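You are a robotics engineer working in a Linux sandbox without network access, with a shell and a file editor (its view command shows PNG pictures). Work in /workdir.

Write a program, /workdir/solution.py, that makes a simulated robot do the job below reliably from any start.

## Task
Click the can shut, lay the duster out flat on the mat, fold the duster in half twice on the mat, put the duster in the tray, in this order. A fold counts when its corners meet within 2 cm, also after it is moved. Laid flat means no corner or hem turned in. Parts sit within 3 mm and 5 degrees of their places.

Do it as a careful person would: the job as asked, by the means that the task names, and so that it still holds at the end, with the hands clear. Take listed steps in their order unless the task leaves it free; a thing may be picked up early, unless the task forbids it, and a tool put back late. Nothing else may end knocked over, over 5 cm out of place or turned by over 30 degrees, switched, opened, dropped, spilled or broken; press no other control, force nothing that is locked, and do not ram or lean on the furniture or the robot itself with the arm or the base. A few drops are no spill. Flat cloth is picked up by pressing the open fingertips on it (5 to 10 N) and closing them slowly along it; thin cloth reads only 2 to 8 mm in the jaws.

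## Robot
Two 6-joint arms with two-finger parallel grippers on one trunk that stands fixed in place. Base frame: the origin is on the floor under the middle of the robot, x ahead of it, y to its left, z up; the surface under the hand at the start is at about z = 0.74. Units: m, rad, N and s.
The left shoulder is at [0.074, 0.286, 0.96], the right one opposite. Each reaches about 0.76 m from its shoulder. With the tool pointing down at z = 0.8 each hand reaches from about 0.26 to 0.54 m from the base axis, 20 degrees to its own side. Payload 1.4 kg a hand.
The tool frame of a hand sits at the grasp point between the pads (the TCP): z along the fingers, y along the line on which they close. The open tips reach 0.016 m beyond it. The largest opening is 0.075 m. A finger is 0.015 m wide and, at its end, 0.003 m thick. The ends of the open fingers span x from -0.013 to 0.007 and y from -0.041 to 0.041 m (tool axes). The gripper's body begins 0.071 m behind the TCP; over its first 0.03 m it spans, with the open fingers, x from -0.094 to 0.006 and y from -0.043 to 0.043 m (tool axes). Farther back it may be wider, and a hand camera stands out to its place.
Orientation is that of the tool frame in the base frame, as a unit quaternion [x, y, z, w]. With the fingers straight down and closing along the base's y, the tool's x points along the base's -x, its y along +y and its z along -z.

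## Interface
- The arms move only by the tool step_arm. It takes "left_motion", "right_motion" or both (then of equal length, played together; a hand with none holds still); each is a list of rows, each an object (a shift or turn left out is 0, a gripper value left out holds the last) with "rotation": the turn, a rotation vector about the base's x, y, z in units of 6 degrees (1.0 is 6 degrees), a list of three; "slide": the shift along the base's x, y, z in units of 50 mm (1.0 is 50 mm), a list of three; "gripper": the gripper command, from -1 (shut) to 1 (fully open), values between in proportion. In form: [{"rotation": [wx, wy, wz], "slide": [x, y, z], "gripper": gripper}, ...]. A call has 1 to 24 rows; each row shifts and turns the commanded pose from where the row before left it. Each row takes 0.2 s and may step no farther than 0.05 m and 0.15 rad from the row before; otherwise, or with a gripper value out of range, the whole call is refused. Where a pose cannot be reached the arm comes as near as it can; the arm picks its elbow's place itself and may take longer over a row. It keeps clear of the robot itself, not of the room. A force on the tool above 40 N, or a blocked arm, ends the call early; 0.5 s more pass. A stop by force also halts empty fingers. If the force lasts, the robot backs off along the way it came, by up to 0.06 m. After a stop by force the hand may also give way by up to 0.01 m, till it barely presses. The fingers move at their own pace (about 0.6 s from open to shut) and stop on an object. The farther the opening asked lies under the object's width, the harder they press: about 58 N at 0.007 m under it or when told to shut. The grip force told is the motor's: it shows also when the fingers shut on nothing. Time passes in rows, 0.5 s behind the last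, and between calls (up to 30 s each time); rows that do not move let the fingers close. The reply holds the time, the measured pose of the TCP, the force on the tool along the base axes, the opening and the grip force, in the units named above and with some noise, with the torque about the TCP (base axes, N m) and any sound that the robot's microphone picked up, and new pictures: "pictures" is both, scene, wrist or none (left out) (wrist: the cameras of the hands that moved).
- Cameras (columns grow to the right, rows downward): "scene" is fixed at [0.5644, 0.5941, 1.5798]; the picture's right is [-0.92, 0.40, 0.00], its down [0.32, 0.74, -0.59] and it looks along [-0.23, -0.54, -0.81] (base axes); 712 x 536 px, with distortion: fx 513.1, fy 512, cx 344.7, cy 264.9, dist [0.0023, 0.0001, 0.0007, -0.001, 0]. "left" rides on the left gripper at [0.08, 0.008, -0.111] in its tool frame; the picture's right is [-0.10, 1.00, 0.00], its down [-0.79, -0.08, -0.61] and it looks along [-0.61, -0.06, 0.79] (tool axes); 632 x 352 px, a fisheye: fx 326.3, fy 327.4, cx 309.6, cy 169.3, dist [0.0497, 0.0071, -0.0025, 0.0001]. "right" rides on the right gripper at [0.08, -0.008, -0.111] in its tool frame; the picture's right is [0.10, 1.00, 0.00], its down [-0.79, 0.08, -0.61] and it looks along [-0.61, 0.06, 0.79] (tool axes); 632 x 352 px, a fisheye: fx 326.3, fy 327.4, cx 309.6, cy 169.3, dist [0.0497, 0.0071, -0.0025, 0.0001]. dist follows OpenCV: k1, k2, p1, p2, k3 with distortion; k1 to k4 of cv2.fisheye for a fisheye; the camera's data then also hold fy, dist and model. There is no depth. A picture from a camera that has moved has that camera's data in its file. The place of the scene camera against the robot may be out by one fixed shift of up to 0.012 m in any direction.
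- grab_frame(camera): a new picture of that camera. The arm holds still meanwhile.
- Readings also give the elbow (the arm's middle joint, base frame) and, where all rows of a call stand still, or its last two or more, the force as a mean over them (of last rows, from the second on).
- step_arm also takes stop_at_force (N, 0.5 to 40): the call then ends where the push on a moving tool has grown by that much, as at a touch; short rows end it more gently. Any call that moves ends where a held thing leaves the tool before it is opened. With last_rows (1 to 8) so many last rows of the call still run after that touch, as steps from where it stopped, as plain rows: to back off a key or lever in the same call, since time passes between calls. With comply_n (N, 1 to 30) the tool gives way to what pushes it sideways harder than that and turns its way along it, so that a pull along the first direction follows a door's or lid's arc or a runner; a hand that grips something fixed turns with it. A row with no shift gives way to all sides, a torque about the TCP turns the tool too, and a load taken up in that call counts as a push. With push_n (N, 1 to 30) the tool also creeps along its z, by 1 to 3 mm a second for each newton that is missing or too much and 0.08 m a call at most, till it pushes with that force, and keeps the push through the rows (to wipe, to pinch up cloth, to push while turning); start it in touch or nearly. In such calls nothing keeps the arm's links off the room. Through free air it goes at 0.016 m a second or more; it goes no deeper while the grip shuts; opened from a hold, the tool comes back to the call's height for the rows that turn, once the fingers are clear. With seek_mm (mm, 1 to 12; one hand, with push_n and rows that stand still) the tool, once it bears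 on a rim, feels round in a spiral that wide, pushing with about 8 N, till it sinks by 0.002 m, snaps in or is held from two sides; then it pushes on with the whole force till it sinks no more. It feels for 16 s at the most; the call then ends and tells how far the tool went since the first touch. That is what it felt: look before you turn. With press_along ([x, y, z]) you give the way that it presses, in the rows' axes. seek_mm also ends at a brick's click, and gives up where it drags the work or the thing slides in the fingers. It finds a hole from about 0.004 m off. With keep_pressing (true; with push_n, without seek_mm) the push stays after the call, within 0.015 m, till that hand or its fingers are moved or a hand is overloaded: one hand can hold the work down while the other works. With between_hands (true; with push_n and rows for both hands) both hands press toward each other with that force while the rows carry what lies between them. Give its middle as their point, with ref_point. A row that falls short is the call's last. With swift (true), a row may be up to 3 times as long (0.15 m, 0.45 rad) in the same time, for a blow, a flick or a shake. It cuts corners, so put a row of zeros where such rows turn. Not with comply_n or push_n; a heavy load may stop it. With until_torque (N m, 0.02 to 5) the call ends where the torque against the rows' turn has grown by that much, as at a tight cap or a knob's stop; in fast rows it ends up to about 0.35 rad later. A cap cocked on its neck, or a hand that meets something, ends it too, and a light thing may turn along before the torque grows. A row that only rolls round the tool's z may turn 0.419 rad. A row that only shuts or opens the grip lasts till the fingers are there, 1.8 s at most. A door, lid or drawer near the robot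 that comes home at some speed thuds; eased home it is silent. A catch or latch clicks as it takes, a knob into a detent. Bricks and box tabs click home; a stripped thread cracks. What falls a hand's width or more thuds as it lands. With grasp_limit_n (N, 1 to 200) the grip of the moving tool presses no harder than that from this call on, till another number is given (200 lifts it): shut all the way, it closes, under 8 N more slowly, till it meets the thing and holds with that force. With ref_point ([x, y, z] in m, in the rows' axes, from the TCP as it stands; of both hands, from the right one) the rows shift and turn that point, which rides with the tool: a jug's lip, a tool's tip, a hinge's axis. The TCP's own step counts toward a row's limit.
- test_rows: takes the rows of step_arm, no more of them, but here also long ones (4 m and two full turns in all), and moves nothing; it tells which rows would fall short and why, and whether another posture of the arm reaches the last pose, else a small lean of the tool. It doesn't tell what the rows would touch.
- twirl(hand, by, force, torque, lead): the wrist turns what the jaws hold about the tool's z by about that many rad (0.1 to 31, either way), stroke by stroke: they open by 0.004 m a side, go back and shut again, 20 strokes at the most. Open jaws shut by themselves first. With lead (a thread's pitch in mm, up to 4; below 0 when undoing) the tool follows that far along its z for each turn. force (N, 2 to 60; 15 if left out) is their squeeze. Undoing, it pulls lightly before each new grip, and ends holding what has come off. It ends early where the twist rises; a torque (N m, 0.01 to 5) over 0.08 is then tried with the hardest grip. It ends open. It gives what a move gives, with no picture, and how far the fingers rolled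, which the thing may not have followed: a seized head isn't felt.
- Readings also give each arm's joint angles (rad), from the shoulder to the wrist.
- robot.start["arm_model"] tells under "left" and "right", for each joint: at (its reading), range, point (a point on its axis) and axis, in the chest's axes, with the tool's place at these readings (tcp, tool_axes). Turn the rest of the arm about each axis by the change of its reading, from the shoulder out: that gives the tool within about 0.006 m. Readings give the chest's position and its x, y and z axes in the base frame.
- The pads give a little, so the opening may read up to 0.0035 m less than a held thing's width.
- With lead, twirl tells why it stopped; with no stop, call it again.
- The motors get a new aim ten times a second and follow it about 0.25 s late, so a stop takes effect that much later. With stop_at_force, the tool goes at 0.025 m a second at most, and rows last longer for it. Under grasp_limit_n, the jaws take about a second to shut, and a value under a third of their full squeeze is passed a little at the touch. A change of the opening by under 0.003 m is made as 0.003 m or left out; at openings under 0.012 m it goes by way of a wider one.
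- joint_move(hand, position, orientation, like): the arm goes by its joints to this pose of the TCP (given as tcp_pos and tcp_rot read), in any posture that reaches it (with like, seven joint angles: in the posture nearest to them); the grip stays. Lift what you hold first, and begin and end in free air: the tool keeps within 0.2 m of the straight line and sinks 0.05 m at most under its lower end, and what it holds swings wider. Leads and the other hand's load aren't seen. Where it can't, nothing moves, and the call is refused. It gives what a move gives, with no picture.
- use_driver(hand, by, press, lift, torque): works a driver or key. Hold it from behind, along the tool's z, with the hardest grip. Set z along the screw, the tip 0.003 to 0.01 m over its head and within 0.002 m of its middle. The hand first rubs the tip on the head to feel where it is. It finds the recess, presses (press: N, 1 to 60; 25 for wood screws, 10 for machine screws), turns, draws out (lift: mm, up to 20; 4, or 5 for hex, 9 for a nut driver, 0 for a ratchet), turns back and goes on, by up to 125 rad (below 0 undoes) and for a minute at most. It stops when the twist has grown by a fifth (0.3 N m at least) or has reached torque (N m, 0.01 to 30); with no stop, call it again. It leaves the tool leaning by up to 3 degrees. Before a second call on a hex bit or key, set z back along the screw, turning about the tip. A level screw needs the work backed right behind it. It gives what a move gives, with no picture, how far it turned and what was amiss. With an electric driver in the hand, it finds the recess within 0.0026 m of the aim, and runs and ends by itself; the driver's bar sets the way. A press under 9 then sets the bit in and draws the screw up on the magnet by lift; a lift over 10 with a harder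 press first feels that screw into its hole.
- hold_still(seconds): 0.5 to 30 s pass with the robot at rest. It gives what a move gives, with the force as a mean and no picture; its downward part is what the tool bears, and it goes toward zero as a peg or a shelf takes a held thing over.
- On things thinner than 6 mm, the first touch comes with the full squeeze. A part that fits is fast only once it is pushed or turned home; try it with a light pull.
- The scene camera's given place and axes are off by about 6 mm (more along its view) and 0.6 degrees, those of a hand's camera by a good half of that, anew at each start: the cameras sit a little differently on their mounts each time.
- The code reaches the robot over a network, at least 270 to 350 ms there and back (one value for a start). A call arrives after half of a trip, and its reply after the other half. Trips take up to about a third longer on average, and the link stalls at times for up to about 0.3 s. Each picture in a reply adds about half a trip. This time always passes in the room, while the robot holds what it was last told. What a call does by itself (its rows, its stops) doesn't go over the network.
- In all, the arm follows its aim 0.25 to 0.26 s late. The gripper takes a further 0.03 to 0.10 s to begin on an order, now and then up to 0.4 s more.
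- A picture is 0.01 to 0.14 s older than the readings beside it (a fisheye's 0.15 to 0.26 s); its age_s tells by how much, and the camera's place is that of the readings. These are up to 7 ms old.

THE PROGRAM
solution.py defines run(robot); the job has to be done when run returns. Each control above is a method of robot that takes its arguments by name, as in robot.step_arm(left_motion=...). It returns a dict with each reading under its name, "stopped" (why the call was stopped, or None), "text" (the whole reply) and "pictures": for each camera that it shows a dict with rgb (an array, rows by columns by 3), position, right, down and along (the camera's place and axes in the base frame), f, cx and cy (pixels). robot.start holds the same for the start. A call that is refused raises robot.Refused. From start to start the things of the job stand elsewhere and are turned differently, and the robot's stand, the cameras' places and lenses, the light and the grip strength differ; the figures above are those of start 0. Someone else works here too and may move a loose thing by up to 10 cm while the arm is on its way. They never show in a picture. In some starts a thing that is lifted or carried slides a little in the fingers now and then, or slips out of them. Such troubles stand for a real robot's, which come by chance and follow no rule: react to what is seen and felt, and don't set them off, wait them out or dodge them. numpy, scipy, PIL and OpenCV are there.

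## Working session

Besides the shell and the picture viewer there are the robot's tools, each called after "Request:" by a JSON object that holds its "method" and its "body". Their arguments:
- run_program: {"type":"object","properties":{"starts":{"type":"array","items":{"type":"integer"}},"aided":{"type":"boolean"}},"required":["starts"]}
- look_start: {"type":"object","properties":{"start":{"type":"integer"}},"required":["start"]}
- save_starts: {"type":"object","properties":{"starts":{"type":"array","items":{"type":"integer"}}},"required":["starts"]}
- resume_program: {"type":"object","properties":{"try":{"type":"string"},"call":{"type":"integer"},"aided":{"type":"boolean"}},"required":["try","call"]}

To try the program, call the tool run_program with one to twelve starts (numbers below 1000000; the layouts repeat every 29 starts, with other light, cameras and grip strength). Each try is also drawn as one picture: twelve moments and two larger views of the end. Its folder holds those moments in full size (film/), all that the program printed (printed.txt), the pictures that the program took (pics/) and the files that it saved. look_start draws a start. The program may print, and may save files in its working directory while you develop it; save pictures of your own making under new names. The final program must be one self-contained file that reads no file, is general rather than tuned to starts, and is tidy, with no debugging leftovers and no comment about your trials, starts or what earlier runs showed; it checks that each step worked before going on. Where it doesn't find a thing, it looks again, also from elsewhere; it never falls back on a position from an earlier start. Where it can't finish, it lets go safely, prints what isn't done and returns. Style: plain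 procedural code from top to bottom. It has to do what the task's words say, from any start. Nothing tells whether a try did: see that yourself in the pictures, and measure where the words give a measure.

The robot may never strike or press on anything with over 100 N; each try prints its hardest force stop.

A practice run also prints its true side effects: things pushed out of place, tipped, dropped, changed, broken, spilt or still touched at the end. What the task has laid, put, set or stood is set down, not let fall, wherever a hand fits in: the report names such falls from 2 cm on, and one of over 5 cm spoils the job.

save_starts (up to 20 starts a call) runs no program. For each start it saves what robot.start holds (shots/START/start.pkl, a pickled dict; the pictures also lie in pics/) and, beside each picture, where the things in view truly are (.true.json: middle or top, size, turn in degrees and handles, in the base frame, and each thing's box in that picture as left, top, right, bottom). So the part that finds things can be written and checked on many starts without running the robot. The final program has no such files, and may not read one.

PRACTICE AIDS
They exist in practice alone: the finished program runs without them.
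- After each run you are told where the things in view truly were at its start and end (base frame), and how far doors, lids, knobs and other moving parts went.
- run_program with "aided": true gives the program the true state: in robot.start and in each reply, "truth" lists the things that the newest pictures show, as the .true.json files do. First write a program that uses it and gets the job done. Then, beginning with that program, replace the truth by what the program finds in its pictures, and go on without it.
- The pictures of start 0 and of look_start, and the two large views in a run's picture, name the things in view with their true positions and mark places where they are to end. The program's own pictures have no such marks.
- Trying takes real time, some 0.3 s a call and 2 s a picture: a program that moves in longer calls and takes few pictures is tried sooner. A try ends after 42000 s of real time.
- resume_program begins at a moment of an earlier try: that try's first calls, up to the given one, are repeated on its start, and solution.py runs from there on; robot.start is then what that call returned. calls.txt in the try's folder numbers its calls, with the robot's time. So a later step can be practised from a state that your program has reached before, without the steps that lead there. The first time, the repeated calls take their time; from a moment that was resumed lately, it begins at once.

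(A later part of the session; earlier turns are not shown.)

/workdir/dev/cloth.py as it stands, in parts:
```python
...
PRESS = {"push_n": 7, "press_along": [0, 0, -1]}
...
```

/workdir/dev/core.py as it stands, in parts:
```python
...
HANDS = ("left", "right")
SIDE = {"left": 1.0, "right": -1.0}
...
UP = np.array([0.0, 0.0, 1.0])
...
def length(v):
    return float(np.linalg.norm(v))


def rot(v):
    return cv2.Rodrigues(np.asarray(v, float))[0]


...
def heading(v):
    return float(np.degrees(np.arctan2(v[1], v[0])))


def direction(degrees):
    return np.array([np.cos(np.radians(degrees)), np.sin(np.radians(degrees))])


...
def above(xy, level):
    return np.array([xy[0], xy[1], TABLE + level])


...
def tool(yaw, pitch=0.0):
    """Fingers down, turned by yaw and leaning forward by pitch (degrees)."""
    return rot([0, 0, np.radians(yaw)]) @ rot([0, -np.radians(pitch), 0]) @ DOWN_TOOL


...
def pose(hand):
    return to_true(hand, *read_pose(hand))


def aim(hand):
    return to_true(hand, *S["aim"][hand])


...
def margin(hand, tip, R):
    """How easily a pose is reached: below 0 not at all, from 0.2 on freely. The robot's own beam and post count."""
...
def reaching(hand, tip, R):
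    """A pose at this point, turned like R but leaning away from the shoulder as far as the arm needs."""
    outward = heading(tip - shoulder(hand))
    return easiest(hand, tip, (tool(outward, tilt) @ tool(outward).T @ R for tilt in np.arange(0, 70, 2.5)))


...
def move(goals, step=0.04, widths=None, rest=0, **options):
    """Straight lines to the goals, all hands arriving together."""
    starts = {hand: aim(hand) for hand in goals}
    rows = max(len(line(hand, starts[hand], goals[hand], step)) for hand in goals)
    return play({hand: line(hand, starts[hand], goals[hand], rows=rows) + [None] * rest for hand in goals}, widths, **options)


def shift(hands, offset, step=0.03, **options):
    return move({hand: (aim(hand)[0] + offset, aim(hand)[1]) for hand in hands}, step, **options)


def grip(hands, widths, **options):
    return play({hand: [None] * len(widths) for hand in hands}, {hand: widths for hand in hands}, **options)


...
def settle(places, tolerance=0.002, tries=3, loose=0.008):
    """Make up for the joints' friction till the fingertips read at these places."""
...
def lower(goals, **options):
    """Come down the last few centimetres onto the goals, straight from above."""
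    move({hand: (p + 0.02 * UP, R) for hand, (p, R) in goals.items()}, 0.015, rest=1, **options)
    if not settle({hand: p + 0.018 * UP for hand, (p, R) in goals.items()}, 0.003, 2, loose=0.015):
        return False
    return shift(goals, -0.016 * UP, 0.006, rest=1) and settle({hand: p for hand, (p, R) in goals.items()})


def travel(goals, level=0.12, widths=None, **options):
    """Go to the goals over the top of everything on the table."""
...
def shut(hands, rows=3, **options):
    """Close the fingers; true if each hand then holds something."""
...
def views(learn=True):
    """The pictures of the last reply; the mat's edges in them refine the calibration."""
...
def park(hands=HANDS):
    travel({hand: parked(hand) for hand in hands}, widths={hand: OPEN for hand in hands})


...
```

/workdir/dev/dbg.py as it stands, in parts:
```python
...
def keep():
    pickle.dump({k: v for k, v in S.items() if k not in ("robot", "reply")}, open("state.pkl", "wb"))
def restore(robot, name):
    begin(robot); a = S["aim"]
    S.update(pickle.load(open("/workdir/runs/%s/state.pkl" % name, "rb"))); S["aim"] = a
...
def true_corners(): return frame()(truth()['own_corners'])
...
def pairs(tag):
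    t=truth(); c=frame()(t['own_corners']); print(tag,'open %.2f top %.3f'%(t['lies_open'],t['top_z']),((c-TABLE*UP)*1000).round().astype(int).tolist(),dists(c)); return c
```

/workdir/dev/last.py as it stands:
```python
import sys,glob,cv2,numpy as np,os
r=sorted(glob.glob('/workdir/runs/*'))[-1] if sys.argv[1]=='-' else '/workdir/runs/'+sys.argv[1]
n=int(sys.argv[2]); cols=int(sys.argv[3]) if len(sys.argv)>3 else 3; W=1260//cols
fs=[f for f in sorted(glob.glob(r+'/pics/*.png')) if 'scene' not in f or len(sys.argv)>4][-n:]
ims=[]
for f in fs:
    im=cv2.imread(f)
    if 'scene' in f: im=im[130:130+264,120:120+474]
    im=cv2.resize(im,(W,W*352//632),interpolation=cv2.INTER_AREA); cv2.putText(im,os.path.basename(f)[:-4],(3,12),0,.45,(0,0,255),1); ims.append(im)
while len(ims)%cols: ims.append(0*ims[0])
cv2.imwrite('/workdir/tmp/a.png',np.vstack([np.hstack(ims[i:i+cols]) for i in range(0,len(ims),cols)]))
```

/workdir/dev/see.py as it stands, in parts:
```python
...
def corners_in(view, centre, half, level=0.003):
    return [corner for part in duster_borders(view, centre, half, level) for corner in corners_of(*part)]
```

```bash
cd /workdir/dev && python3 last.py - 8 4; cat ../runs/047_start5/log.txt | tail -50
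```

```text
241 travel<hover l [268 166  74] d[ 2  3 -4] y-14 p-0 r0.3 f[ 0 -1  1] o40.0  
243 lower<pinch l [276 160  33] d[ 5 -1 -5] y-14 p-1 r0.5 f[0 0 1] o40.0  
244 settle<lower l [276 160  24] d[10 -2 -3] y-14 p-2 r0.5 f[-2  0  1] o40.0  
245 settle<lower l [283 158  25] d[ 8  0 -2] y-14 p-1 r0.4 f[-2  0  0] o40.0  
247 lower<pinch l [284 157  11] d[ 6  1 -4] y-14 p-1 r0.5 f[-2  0  2] o40.0  
248 settle<lower l [287 156   9] d[ 1  5 -5] y-14 p-0 r0.2 f[0 1 1] o40.0  
249 settle<lower l [278 161   5] d[ 4  4 -2] y-14 p-1 r0.5 f[1 0 1] o40.0  
250 settle<lower l [278 161   5] d[7 2 1] y-14 p-1 r0.5 f[-1  0  0] o40.0  
252 pinch<fold_again l [280 161   0] d[ 4  3 -9] y-14 p-1 r0.2 f[-2  0  7] o40.0  
255 shut<pinch l [281 158   0] d[ 4  5 -9] y-14 p-1 r-0.3 f[-2  0  7] o2.4  
257 pinch<fold_again l [276 161  12] d[8 2 8] y-14 p-2 r-0.1 f[ 0 -1 -2] o2.4  
260 fold_again<run l [267 160  13] d[9 1 7] y30 p-10 r-28.3 f[ 1 -1 -1] o2.2  
264 travel<hover r [330  46  85] d[ -1  -1 -15] y30 p1 r0.4 f[0 1 2] o39.7  
269 travel<hover r [317  44  33] d[-2  2  3] y-254 p24 r-6.2 f[0 1 1] o59.7  
271 lower<pinch r [335  82  23] d[-4  5  5] y-254 p25 r-7.0 f[-2 -4  1] o59.7  
272 settle<lower r [329  87  25] d[-2  4  6] y-254 p25 r-6.6 f[-1 -3  0] o59.7  
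274 lower<pinch r [329  86  13] d[-2  6  2] y-254 p25 r-6.0 f[ 0 -1  2] o59.7  
275 settle<lower r [328  85   6] d[1 8 4] y-254 p25 r-5.8 f[-2 -4  4] o59.7  
276 settle<lower r [330  86   6] d[2 9 5] y-254 p24 r-5.7 f[-2 -3  1] o59.7  
278 pinch<fold_again r [330  86   6] d[ 2  8 -9] y-254 p24 r-5.6 f[-4 -5  8] o59.7  
286 shut<pinch r [334  97   4] d[-2 -2 -9] y-254 p26 r-6.5 f[-4 -4  9] o3.2  
287 pinch<fold_again r [334  96   5] d[-2 -2 15] y-254 p26 r-6.5 f[0 1 2] o3.2  
291 fold_again<run l [322 196 143] d[ 2 11  7] y-1 p11 r-22.3 f[ 1 -2 -2] o2.2 r [383 115 146] d[-1 -7  4] y-239 p35 r-5.4 f[-3 -1  0] o3.0  
294 sweep<lay_folded l [263 187 324] d[ 7  8 10] y-39 p32 r-19.4 f[ 0 -3 -3] o2.2 r [277  93 315] d[ -7 -13  15] y-268 p37 r-1.7 f[ 0  2 -1] o3.0  
296 sweep<lay_folded l [264 187 301] d[ 6  9 -1] y-38 p26 r-20.4 f[ 0 -2  2] o2.2 r [276  91 292] d[ -6 -11  14] y-268 p36 r-1.2 f[3 5 3] o3.0  
301 sweep<lay_folded l [453 188  68] d[7 7 7] y-31 p10 r-22.5 f[ 4 -1  0] o2.2 r [465  86  80] d[-5 -5 10] y-269 p35 r-2.1 f[2 4 0] o3.0  
303 sweep<lay_folded l [391 187  33] d[9 9 7] y-32 p9 r-22.9 f[ 3 -1 -2] o2.2 r [401  85  24] d[-1 -4 19] y-268 p35 r-0.8 f[ 3  5 -1] o3.0  
306 sweep<lay_folded l [345 187  17] d[7 9 5] y-27 p10 r-22.8 f[ 3 -2 -2] o2.2 r [363  87  15] d[-2 -5 18] y-264 p35 r-0.8 f[ 3  6 -2] o3.0  
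307 settle<lay_folded l [348 191  17] d[11 14 -2] y-27 p11 r-22.8 f[-2 -4  0] o2.2 r [366  89  16] d[ -5 -13  13] y-264 p36 r-2.1 f[ 1  5 -2] o3.0  
308 settle<lay_folded l [349 192  11] d[14 17 -3] y-27 p10 r-23.8 f[-2 -4  2] o2.2 r [364  89  13] d[ -7 -20  10] y-264 p37 r-3.1 f[ 3  7 -1] o3.0  
309 lay_folded<fold_again l [349 192  11] d[14 17 -3] y-27 p10 r-23.8 f[-4 -4  0] o2.2 r [364  89  13] d[ -7 -20  10] y-264 p37 r-3.1 f[ 3  7 -1] o3.0  
312 release<lay_folded r [356  70   4] d[ 0 -1 19] y-264 p34 r-0.3 f[ 1  2 -1] o15.9  
314 release<lay_folded r [366  30  61] d[-6  0 21] y-265 p33 r-1.1 f[ 2  3 -1] o15.9  
319 travel<park r [ 220 -413  214] d[ 0  3 16] y-20 p0 r0.2 f[-1  2 -1] o75.1  
321 lay_folded<fold_again l [349 191  14] d[4 6 1] y-39 p0 r-0.7 f[-2  1  0] o2.2  
322 settle<lay_folded l [348 198   9] d[10  5 -1] y-39 p-1 r-0.7 f[-3  0  2] o2.2  
323 settle<lay_folded l [353 195   7] d[10  6 -1] y-39 p-1 r-0.6 f[-3  0  1] o2.2  
324 lay_folded<fold_again l [353 195   7] d[10  6 -1] y-39 p-1 r-0.6 f[-3  1  0] o2.2  
327 release<lay_folded l [355 196   7] d[ 8  5 -2] y-39 p-1 r-0.5 f[-3  1  2] o16.2  
329 release<lay_folded l [355 198  62] d[ 9  3 14] y-39 p-2 r-0.7 f[ 0  0 -1] o16.2  
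330 lay_folded<fold_again l [352 200  63] d[11  1 13] y-39 p-2 r-0.5 f[ 0  0 -2] o30.0  
334 travel<park l [215 408 223] d[5 2 7] y21 p-2 r0.4 f[ 0 -1 -2] o74.8 r [ 219 -411  228] d[1 1 2] y-20 p-0 r0.3 f[-2  0 -2] o75.1  
```

View /workdir/tmp/a.png

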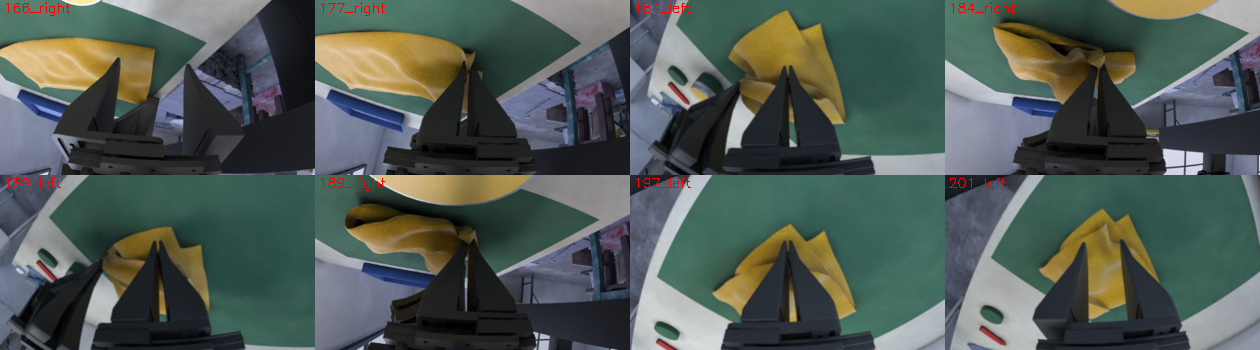

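```bash
cd /workdir/dev && cat last.py off.py; ls ../runs/047_start5/pics | grep png | tr '\n' ' '
```

```text
import sys,glob,cv2,numpy as np,os
r=sorted(glob.glob('/workdir/runs/*'))[-1] if sys.argv[1]=='-' else '/workdir/runs/'+sys.argv[1]
n=int(sys.argv[2]); cols=int(sys.argv[3]) if len(sys.argv)>3 else 3; W=1260//cols
fs=[f for f in sorted(glob.glob(r+'/pics/*.png')) if 'scene' not in f or len(sys.argv)>4][-n:]
ims=[]
for f in fs:
    im=cv2.imread(f)
    if 'scene' in f: im=im[130:130+264,120:120+474]
    im=cv2.resize(im,(W,W*352//632),interpolation=cv2.INTER_AREA); cv2.putText(im,os.path.basename(f)[:-4],(3,12),0,.45,(0,0,255),1); ims.append(im)
while len(ims)%cols: ims.append(0*ims[0])
cv2.imwrite('/workdir/tmp/a.png',np.vstack([np.hstack(ims[i:i+cols]) for i in range(0,len(ims),cols)]))
# offline access to the pictures of a run
import sys,glob,cv2,numpy as np,json,pickle,os
exec(open('/workdir/dev/core.py').read()); exec(open('/workdir/dev/things.py').read())
np.set_printoptions(precision=3, suppress=True, linewidth=170)
_s=pickle.load(open('/workdir/shots/0/start.pkl','rb')); MOUNT={}
for h in HANDS:
    p,R=read_pose(h,_s); c=_s['pictures'][h]; MOUNT[h]=R.T@(np.array(c['position'])-p), R.T@np.array([c['right'],c['down'],c['along']]).T
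def state(run):
    S.clear(); S.update(pickle.load(open(run+'/state.pkl','rb')))
def view_of(f,w=0.04):
    j=json.load(open(f[:-4]+'.json')); j['rgb']=cv2.imread(f)[:,:,::-1].copy(); name=f[:-4].split('_')[-1]; rep=None
    if name!='scene':
        R=np.array([j['right'],j['down'],j['along']]).T@MOUNT[name][1].T; R=Rotation.from_matrix(R)
        rep={name+'_opening':w,name+'_tcp_pos':np.array(j['position'])-R.apply(MOUNT[name][0]),name+'_tcp_rot':R.as_quat()}
    return make_view(name,rep,j)
def true_of(n):
    T={}
    for f in glob.glob(f'/workdir/shots/{n%29}/pics/*.true.json'):
        for t in json.load(open(f))['things']: T[t['name']+('_top' if 'top' in t and t['name']=='tray' else '')]=t
    return T
def mine(T,p): return S['mat'][:2]+rot([0,0,S['mat'][2]])[:2,:2]@(np.array(p[:2])-T['mat']['top'][:2])
def replay_survey(run):
    fs=sorted(glob.glob(run+'/pics/*.png')); S.clear()
    S.update(edges=[], white={}, tip={hand: np.zeros(3) for hand in HANDS}, error={"scene": np.zeros(6), "left": np.zeros(ERROR_TERMS), "right": np.zeros(ERROR_TERMS)})
    fs=[f for f in fs if int(os.path.basename(f)[:3])>0]
    find_mat(view_of([f for f in fs if 'scene' in f][0])); shots={}
    for h in HANDS:
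        shots[h]=[view_of(f) for f in [f for f in fs if h in os.path.basename(f)][:4]]
        for v in shots[h]: remember_edges(v)
    calibrate((40, 20, 10, 5, 3, 1.5, 1.5))
    for h in HANDS: S['tip'][h]=find_fingertips(h,shots[h])
    return shots
exec(open('/workdir/dev/see.py').read())
def top(v,c,half,level=0.003,size=260,mark=True,tag=''):
    g=np.linspace(half,-half,size); X,Y=np.meshgrid(c[0]+g,c[1]+g,indexing='ij')
    px=project(v,np.c_[X.ravel(),Y.ravel(),np.full(X.size,TABLE+level)]).reshape(size,size,2)
    im=sample(v['rgb'],px)[:,:,::-1].copy()
    im[(px[...,0]<0)|(px[...,1]<0)|(px[...,0]>v['rgb'].shape[1])|(px[...,1]>v['rgb'].shape[0])]=0
    P=lambda p: tuple(int(x) for x in ((half-(np.array(p[:2])-c))/2/half*size)[::-1])
    if mark:
        for k in corners_in(v,np.array(c),half,level):
            col=(255,0,0) if k['clean'] else (0,0,255)
            for w,l in zip(k['ways'],k['hems']): cv2.line(im,P(k['tip']),P(k['tip']+w*max(l,0.005)),col,1)
    cv2.putText(im,tag,(3,12),0,.42,(255,255,255),2); cv2.putText(im,tag,(3,12),0,.42,(0,0,200),1)
    return im
def tile(ims,cols):
    ims=list(ims)
    while len(ims)%cols: ims.append(0*ims[0])
    cv2.imwrite('/workdir/tmp/a.png',np.vstack([np.hstack(ims[i:i+cols]) for i in range(0,len(ims),cols)]))
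def pics(r,name,first=0,last=9999): return [f for f in sorted(glob.glob(r+f'/pics/*{name}.png')) if first<=int(os.path.basename(f).split('_')[0])<=last]
def tagof(f): return f.split('/')[-3][9:]+':'+os.path.basename(f)[:5]
149_scene.png 150_scene.png 151_left.png 163_scene.png 165_right.png 166_right.png 177_right.png 178_scene.png 182_scene.png 184_left.png 184_right.png 185_scene.png 189_left.png 189_right.png 190_scene.png 197_left.png 198_scene.png 201_left.png 202_scene.png 204_scene.png 
```

View /workdir/runs/047_start5/film.png

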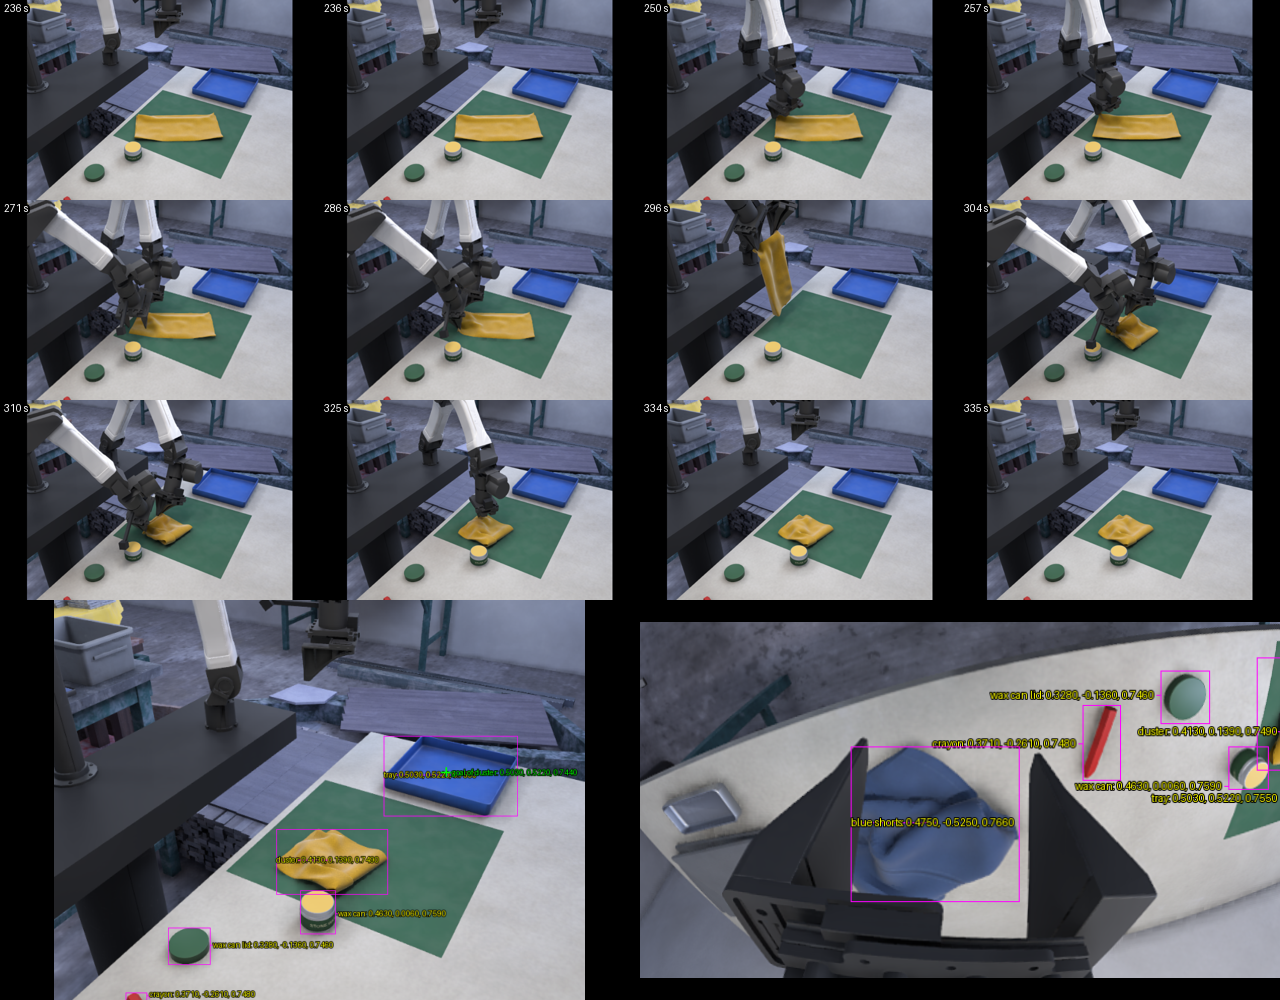

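```bash
cd /workdir/dev && for f in e19 e21 e22 e23 e24; do echo "== $f"; cat $f.py; done; ls ../runs | tail -25 | tr '\n' ' '
```

```text
== e19
RUN={3:'025_start3',8:'025_start8',5:'027_start5',19:'026_start19'}
def pairs(tag):
    t=truth(); c=frame()(t['own_corners']); print(tag,'open %.2f top %.3f'%(t['lies_open'],t['top_z']),((c-TABLE*UP)*1000).round().astype(int).tolist(),dists(c)); return c
def run(robot):
    restore(robot,RUN[startno()])
    x,y=0.32,S['mat'][1]
    hold_apart(x+0.03,y,0.255,0.15); hold_apart(x-0.04,y,0.255,0.31,rest=3)
    for along,level in ((-0.05,0.26),(0.04,0.19),(0.215,0.09)):
        hold_apart(x+along,y,0.255,level)
    pairs('half')
    for along,level in ((0.15,0.08),(0.06,0.04)):
        hold_apart(x+along,y,0.255,level,rest=0)
    grip(HANDS,[0,0],pictures='wrist'); c=pairs('back')
    tg={'right':c[2,:2]+0.012*direction(45),'left':c[3,:2]+0.012*direction(-45)}
    m=(tg['left']+tg['right'])/2; d=unit(tg['left']-tg['right'])*0.13
    move({h:posed(h,above(m+d*SIDE[h],0.012),-45*SIDE[h]) for h in HANDS},0.015,rest=1)
    settle({h:above(m+d*SIDE[h],0.01) for h in HANDS},0.003,2); pairs('over')
    grip(HANDS,[0.02,0.03,0.03]); shift(HANDS,0.06*UP,0.01,rest=1,pictures='wrist'); park(); c=pairs('done'); keep()
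    spot=(c[0,:2]+c[3,:2])/2+[0.072,-0.02]
    R=tool(-90); hover('left',spot,R,0.07); pinch('left',spot,R); robot.grab_frame(camera='left'); pairs('pinched')
    def go(p,level,yaw,**o): move({'left':posed('left',above(p,level),yaw,60*level,70)},0.025,**o)
    go(spot+[0,-0.1],0.17,-90); go([0.40,y+0.07],0.31,-90,rest=3); pairs('hang')
    for along,level in ((-0.05,0.26),(0.04,0.19),(0.215,0.09)):
        go([0.40,y+0.02-along],level,-90)
    pairs('half')
    for along,level in ((0.15,0.08),(0.06,0.04)):
        go([0.40,y+0.02-along],level,-90)
    grip(['left'],[0,0],pictures='wrist'); c=pairs('back')
    t=(c[1,:2]+c[2,:2])/2+[0.072,-0.02]
    go(t,0.014,-90,rest=1); settle({'left':above(t,0.012)},0.003,2); pairs('over')
    grip(['left'],[0.02,0.03,0.03]); shift(['left'],0.08*UP,0.01,rest=1,pictures='wrist'); park(); c=pairs('done'); keep()
== e21
def probe(seq):
    cur=dict(S['aim']); m={}
    for h in HANDS:
        rows=m[h+'_motion']=[]
        for g in seq:
            p,R=to_read(h,*g[h]); rows.append({'slide':((p-cur[h][0])/0.05).tolist(),'rotation':(rotvec(R@cur[h][1].T)/np.radians(6)).tolist()}); cur[h]=p,R
    return S['robot'].test_rows(**m)['text']
def run(robot):
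    restore(robot,'030_start5')
    c=np.array([0.32,0.08]); first=True
    for face,yl,yr,rl,rr,pl in ((0,0,0,0,0,0),(0,45,45,0,0,0),(0,45,0,0,0,0),(0,45,0,0,30,0),(0,45,0,0,15,20),(0,20,20,15,15,0),(0,30,30,20,20,20),(0,0,0,15,15,0),(0,45,-30,0,20,0),(0,45,0,0,20,0),(30,0,0,0,0,0),(30,45,0,0,20,0),(30,20,20,15,15,0)):
        def at(span,z):
            n=direction(face+90); f=np.r_[direction(face),0]
            return {'left':(above(c+n*span/2,z),rot(-f*np.radians(rl))@tool(face-yl,pl)),'right':(above(c-n*span/2,z),rot(f*np.radians(rr))@tool(face+yr,0))}
        t=probe([at(0.3,0.05),at(0.3,0.02),at(0.04,0.02)])
        import re
        print((face,yl,yr,rl,rr,pl),re.findall(r'(left|right) hand would fall short: row ([\d, ]*)\(row \d+: ([^;]*); short by ([\d.]+)',t))
== e22
def pat(hand,xy,R,width=0.0,n=4):
    move({hand:(above(xy,0.045),R)},0.03,{hand:width},rest=1)
    lower({hand:(above(xy,0.02),R)})
    grip([hand],[width]*8,push_n=n,press_along=[0,0,-1]); print('z',height(hand)); pairs('pressed')
    move({hand:(above(aim(hand)[0],0.06),R)},0.012,rest=1,pictures='wrist'); pairs('after')
def run(robot):
    restore(robot,'040_start5')
    R=aim('left')[1]
    pat('left',np.array([0.358,0.236]),R)
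    pat('left',np.array([0.348,0.246]),R)
    pat('left',np.array([0.372,0.222]),R)
    park(); pairs('done')
== e23
def close(centre,level,face,toe,span=0.12,spread=32):
    return {hand: reaching(hand, above(centre + side * span / 2 * direction(face + 90), level),
                           rot(-side * np.radians(spread) * np.r_[direction(face), 0]) @ tool(face - side * min(toe,135 if side>0 else 110)))
            for hand, side in SIDE.items()}
def run(robot):
    restore(robot,'038_start5')
    c=true_corners(); face=heading(c[3]-c[2]); a=(c[1,:2]+c[2,:2])/2
    R = facing("left", a, face - 45, flips=(0,))[1]
    a = min(corners_in(hover("left", a, R, 0.07), a, 0.1), key=lambda c: length(c["tip"] - a))
    pinch("left", a["tip"] + 0.004 * direction(face - 45), R)
    away = rot(-np.radians(30) * np.r_[direction(face), 0])
    move({"left": easiest("left", above(pose("left")[0][:2], 0.02), (away @ tool(face, pitch) for pitch in (0, -10, -20)))}, rest=2)
    spot = pose("left")[0][:2] + 0.13 * direction(face - 90)
    R = posed("right", above(spot, 0), face)[1]
    b = min(corners_in(hover("right", spot, R, 0.07, 0.04), spot, 0.1), key=lambda c: length(c["tip"] - spot))
    pinch("right", b["tip"] + 0.005 * direction(b["inward"]), posed("right", above(spot, 0), b["inward"] - 20)[1], 0.04)
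    pairs('B')
    m=(pose("left")[0] + pose("right")[0])[:2] / 2; f=direction(face)
    def go(p,level,toe,**o):
        g=close(p,level,face,toe); print('  margins',[round(margin(h,*g[h]),2) for h in HANDS]); move(g,0.02,**o)
    go(m-0.02*f,0.06,20); go(m-0.045*f,0.12,20); go(m+0.01*f,0.125,30,rest=2,pictures='wrist'); c=pairs('pulled')
    tips={}
    for hand,v in views().items():
        k=[k for k in corners_in(v,m+0.17*f,0.15) if abs(wrap(k['inward']-face+135*SIDE[hand]))<30 and 60<k['angle']<125]
        print(hand,[(q['tip'],q['hems']) for q in k])
    D=(c[0,:2]+c[3,:2])/2; face=heading(D-pose('left')[0][:2]); f=direction(face); n=direction(face+90)
    spot=D+0.004*direction(face-135); e=spot-0.06*n
    go(e-0.13*f,0.125,90); go(e-0.09*f,0.115,135,rest=1,pictures='wrist'); pairs('turned')
    go(e-0.03*f,0.065,135); go(e,0.025,135,rest=1)
    settle({'left':above(spot,0.014),'right':above(spot-0.11*n,0.014)},0.004,2); grip(HANDS,[0],pictures='wrist'); pairs('over')
    release('right'); park(['right'])
    move({'left':posed('left',above(spot,0.015),face-135)},0.01,rest=1); settle({'left':above(spot,0.008)}); grip(['left'],[0],pictures='wrist'); pairs('left over')
    release('left'); grip(['left'],[0.05],pictures='wrist'); park(); pairs('done'); keep()
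== e24
def run(robot):
    restore(robot,'038_start5')
    four,fill=four_corners(look(),S['mat'][:2],0.26,-60); t=np.array([k['tip'] for k in four])
    f=heading(t[3]+t[2]-t[0]-t[1]); m=t.mean(0); hand='left'; R=tool(f-90); d=direction(f); print(m,f); pairs('start')
    hover(hand,m,R,0.07,OPEN); pinch(hand,m,R,OPEN); robot.grab_frame(camera='left'); pairs('pinched')
    def go(p,level,yaw=f-90,**o): move({hand:posed(hand,above(p,level),yaw)},0.02,**o)
    go(m,0.1,rest=1,pictures='wrist'); go(m,0.19,rest=3,pictures='wrist'); pairs('hang')
    for a,level in ((0.06,0.16),(0.06,0.125),(0.02,0.085),(-0.05,0.04),(-0.08,0.012)):
        go(m+a*d,level,**({'pictures':'wrist','rest':1} if level in (0.085,0.012) else {}))
    pairs('laid'); release(hand); grip([hand],[0.05],pictures='wrist'); park(); pairs('done'); keep()
026_start14 026_start19 026_start28 026_start5 027_start5 028_start5 029_start5 030_start5 031_start5 032_start5 033_start5 034_start5 035_start5 036_start5 037_start5 038_start5 039_start5 040_start5 041_start5 042_start5 043_start5 044_start5 045_start5 046_start5 047_start5 
```

```bash
cd /workdir/dev && cat > e25.py <<'EOF'
def opposed(centre, level, face, span, tilt=0.0, pitch=28):
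    return {hand: reaching(hand, above(centre + side * span / 2 * direction(face + 90), level),
                           rot(np.radians(tilt) * np.r_[direction(face + 90), 0]) @ tool(face - 90 * side, pitch))
            for hand, side in SIDE.items()}
def run(robot):
    restore(robot,'038_start5')
    c=true_corners(); face=heading(c[3]-c[2]); a=(c[1,:2]+c[2,:2])/2; f=direction(face); n=direction(face+90)
    m=a-0.07*n; W=0.056
    g=opposed(m,0.07,face,0.2); print([round(margin(h,*g[h]),2) for h in HANDS])
    travel(g,widths={h:W for h in HANDS},pictures='wrist')
    v=views(); t={}
    for h in HANDS:
        k=corners_in(v[h],m,0.14); print(h,[(q['tip'],round(q['inward']),q['hems']) for q in k])
        t[h]=min(k,key=lambda q:length(q['tip']-m-0.07*n*SIDE[h]))['tip']
    m=(t['left']+t['right'])/2; span=length(t['left']-t['right'])-0.028; hem=heading(t['left']-t['right'])-90; print(m,span,hem,face)
    g=opposed(m+0.021*f,0.008,hem,span,-4)
    print(lower(g))
    move({h:((aim(h)[0]+np.r_[pose(h)[0][:2],aim(h)[0][2]])/2,aim(h)[1]) for h in HANDS})
    grip(HANDS,[W]*5,pictures='wrist',**PRESS); shut(HANDS,6,**PRESS)
    shift(HANDS,0.025*UP,0.012,rest=1,pictures='wrist'); pairs('pinched'); keep()
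    m=(pose("left")[0] + pose("right")[0])[:2] / 2
    def go(p,level,tilt=0,**o):
        g=opposed(p,level,face,span,tilt); print('  margins',[round(margin(h,*g[h]),2) for h in HANDS]); move(g,0.02,**o)
    go(m-0.03*f,0.06); go(m-0.055*f,0.12); go(m+0.0*f,0.125,rest=2,pictures='wrist'); c=pairs('pulled')
    D=(c[0,:2]+c[3,:2])/2; face=heading(D-pose('left')[0][:2]-0.012*n); f=direction(face); n=direction(face+90)
    e=D-(0.012+span/2)*n-0.02*f
    go(e-0.13*f,0.12); go(e-0.07*f,0.09,rest=1,pictures='wrist'); pairs('coming')
    go(e,0.025,10,rest=1)
    settle({h:p for h,(p,R) in opposed(e,0.012,face,span).items()},0.004,2); grip(HANDS,[0],pictures='wrist'); pairs('over')
    grip(HANDS,[0.02]*4,pictures='wrist'); pairs('open')
    shift(HANDS,np.r_[0.045*f,0],0.008,rest=1,pictures='wrist'); pairs('swept')
    shift(HANDS,0.06*UP,0.02,rest=1,pictures='wrist'); park(); pairs('done'); keep()
EOF
./mk.sh core.py things.py can.py tray.py see.py cloth.py fold.py dbg.py e25.py
python3 - <<'EOF'
exec(open('/workdir/dev/core.py').read())
# sign check of tilt: negative tilt => outer (near) finger lower?
face=0;side=1
R=rot(np.radians(-4)*np.r_[direction(face+90),0])@tool(face-90*side,28)
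for s in (-1,1): print((R@[0,s*0.028,0]).round(4))
print(R[:,2])
EOF
```

```text
dups ['play']
[-0.0279 -0.     -0.002 ]
[0.0279 0.     0.002 ]
[ 0.06159131 -0.46947156 -0.88079678]
```

Request:
{"method": "resume_program", "body": {"try": "038_start5", "call": 114, "aided": true}}

```text
start 5: the program ran to its end; ended at 292 s after 32 calls; force stops 0; side effects: none; picture: runs/048_start5/film.png
truly, at the start (base frame, m): wax can middle [0.385, -0.018, 0.759], turned 49.0 degrees; wax can lid middle [0.328, -0.136, 0.746], turned 102.0 degrees; duster middle [0.566, -0.032, 0.761], its own corners [[0.52, 0.029, 0.741], [0.477, -0.042, 0.762], [0.624, -0.02, 0.742], [0.635, 0.037, 0.754]], 22% lying open; mat top [0.46, 0.205, 0.74], turned -90.0 degrees; tray top [0.529, 0.399, 0.744], turned -69.0 degrees; crayon middle [0.371, -0.261, 0.748], turned -20.0 degrees; tray middle [0.529, 0.399, 0.755], turned -69.0 degrees
truly, at the end (base frame, m): wax can middle [0.306, -0.043, 0.759], turned 46.0 degrees; wax can lid middle [0.328, -0.136, 0.746], turned 102.0 degrees; duster middle [0.404, 0.191, 0.746], its own corners [[0.392, 0.281, 0.746], [0.421, 0.288, 0.757], [0.417, 0.282, 0.758], [0.406, 0.279, 0.741]], 28% lying open; mat top [0.46, 0.205, 0.74], turned -90.0 degrees; tray top [0.503, 0.522, 0.744], turned -90.0 degrees; tray middle [0.503, 0.522, 0.755], turned -90.0 degrees
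[np.float64(0.38), np.float64(0.68)]
left [(array([0.364, 0.017]), 82, (0.06, 0.16)), (array([0.277, 0.162]), -14, (0.16, 0.12))]
right [(array([0.345, 0.052]), 70, (0.08, 0.12)), (array([0.273, 0.18 ]), -22, (0.12, 0.04)), (array([0.397, 0.021]), 200, (0.04, 0.0)), (array([0.348, 0.033]), -51, (0.04, 0.04))]
[0.313 0.097] 0.11889089504193562 28.871340608678693 30.63416750050803
True
pinched open 0.47 top 0.782 [[506, 311, 7], [302, 162, 27], [300, 167, 17], [522, 308, 1]] [25, 1, 26, 2, 25, 27]
  margins [np.float64(0.46), np.float64(0.79)]
  margins [np.float64(0.47), np.float64(0.66)]
  margins [np.float64(0.68), np.float64(0.49)]
pulled open 0.31 top 0.888 [[391, 279, 7], [294, 163, 133], [291, 168, 123], [408, 278, 1]] [20, 1, 20, 2, 19, 21]
  margins [np.float64(0.64), np.float64(0.25)]
  margins [np.float64(0.66), np.float64(0.21)]
coming open 0.26 top 0.856 [[391, 279, 7], [333, 207, 101], [330, 210, 91], [408, 278, 1]] [13, 1, 14, 2, 13, 14]
  margins [np.float64(0.88), np.float64(0.24)]
over open 0.23 top 0.780 [[394, 278, 8], [396, 258, 25], [391, 261, 16], [409, 277, 1]] [3, 1, 3, 2, 2, 3]
open open 0.23 top 0.781 [[395, 278, 7], [393, 253, 32], [393, 252, 25], [409, 277, 1]] [4, 1, 4, 2, 3, 4]
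swept open 0.27 top 0.763 [[395, 279, 6], [423, 286, 17], [419, 280, 18], [409, 277, 1]] [3, 1, 2, 1, 3, 2]
done open 0.28 top 0.763 [[395, 279, 6], [424, 286, 17], [420, 280, 18], [409, 277, 1]] [3, 1, 2, 1, 3, 2]
```

```bash
cd /workdir/dev && python3 last.py - 18 4; cut -c1-200 ../runs/048_start5/log.txt | head -12
```

```text
244 travel<run l [263 188  73] d[ 2  0 -3] y-58 p27 r0.2 f[0 0 2] o55.9 r [374  11  81] d[ -6   5 -11] y-240 p27 r-1.1 f[1 0 0] o55.6  
247 lower<run l [290 162  26] d[12 -2  2] y-61 p26 r2.9 f[-1  1  1] o55.9 r [358  61  30] d[ 1 -5 -2] y-241 p28 r-5.3 f[0 1 1] o55.6  
248 settle<lower l [307 157  29] d[ 7  2 -1] y-60 p27 r3.6 f[-2  0  1] o55.9 r [357  57  25] d[ 4 -6 -1] y-241 p28 r-5.1 f[0 1 2] o55.6  
249 settle<lower l [305 158  28] d[ 5  4 -3] y-60 p27 r3.6 f[ 2 -1  1] o55.9 r [358  57  25] d[ 6 -7  0] y-241 p28 r-5.1 f[-1  0  0] o55.6  
251 lower<run l [306 158  14] d[ 4  4 -5] y-60 p27 r3.7 f[1 1 2] o55.9 r [359  58  13] d[ 4 -8 -4] y-241 p28 r-5.2 f[0 0 2] o55.6  
252 settle<lower l [303 160   8] d[ 4  4 -5] y-60 p27 r3.9 f[0 0 1] o55.9 r [359  56   8] d[ 5 -8 -3] y-241 p28 r-5.2 f[0 0 2] o55.6  
253 run<<module> l [303 159   8] d[ 2  3 -5] y-60 p27 r4.0 f[0 1 3] o55.9 r [358  58   7] d[ 3 -6 -3] y-241 p28 r-5.4 f[0 0 1] o55.6  
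255 run<<module> l [302 160   1] d[ 2  3 -9] y-60 p27 r3.7 f[-3  4 17] o55.9 r [358  57   4] d[ 3 -5 -9] y-241 p28 r-5.2 f[-1 -2  7] o55.9  
263 shut<run l [309 155   1] d[-5  7 -9] y-60 p29 r4.8 f[-2  1 10] o3.0 r [361  63   3] d[  0 -11  -9] y-241 p29 r-6.2 f[-2 -1  8] o2.4  
265 run<<module> l [306 156  17] d[-1  6  0] y-60 p29 r4.6 f[ 2 -2 -3] o3.0 r [360  63   5] d[  1 -11  15] y-241 p30 r-6.1 f[1 2 0] o2.4  
267 go<run l [280 140  58] d[-3  5  2] y-59 p29 r1.1 f[ 1  0 -3] o3.0 r [333  51  37] d[ 5 -8 23] y-239 p29 r-0.6 f[-1  2 -1] o2.4  
269 go<run l [258 126 117] d[-2  7  3] y-60 p29 r0.4 f[ 0 -1 -3] o3.0 r [315  41 103] d[  1 -11  17] y-238 p30 r-1.5 f[1 5 1] o2.4  
```

View /workdir/tmp/a.png

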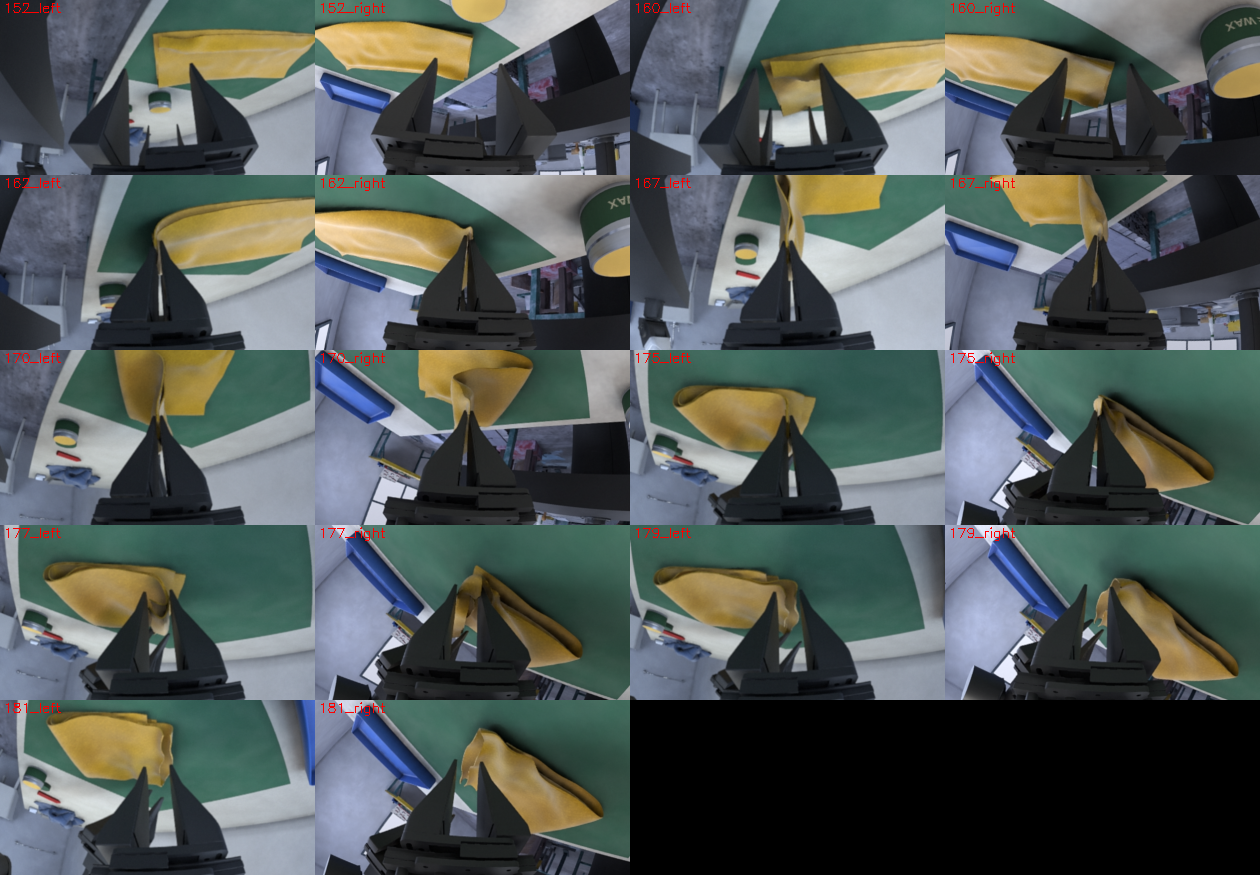

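```bash
cd /workdir/dev && python3 - <<'EOF'
import cv2,numpy as np,glob
r='/workdir/runs/048_start5/pics/'
fs=sorted(glob.glob(r+'*scene.png'))
a=cv2.imread(fs[-1])[215:335,260:440]; a=cv2.resize(a,None,fx=3.5,fy=3.5,interpolation=cv2.INTER_CUBIC)
b=cv2.imread(r+'181_left.png')[0:210,60:375]; b=cv2.resize(b,None,fx=2,fy=2,interpolation=cv2.INTER_CUBIC)
c=cv2.imread(r+'160_left.png')[30:240,180:495]; c=cv2.resize(c,None,fx=2,fy=2,interpolation=cv2.INTER_CUBIC)
d=cv2.imread(r+'177_left.png')[40:250,130:445]; d=cv2.resize(d,None,fx=2,fy=2,interpolation=cv2.INTER_CUBIC)
cv2.imwrite('/workdir/tmp/a.png',np.vstack([np.hstack([a,b]),np.hstack([c,d])]))
EOF
```

```text
(no output)
```

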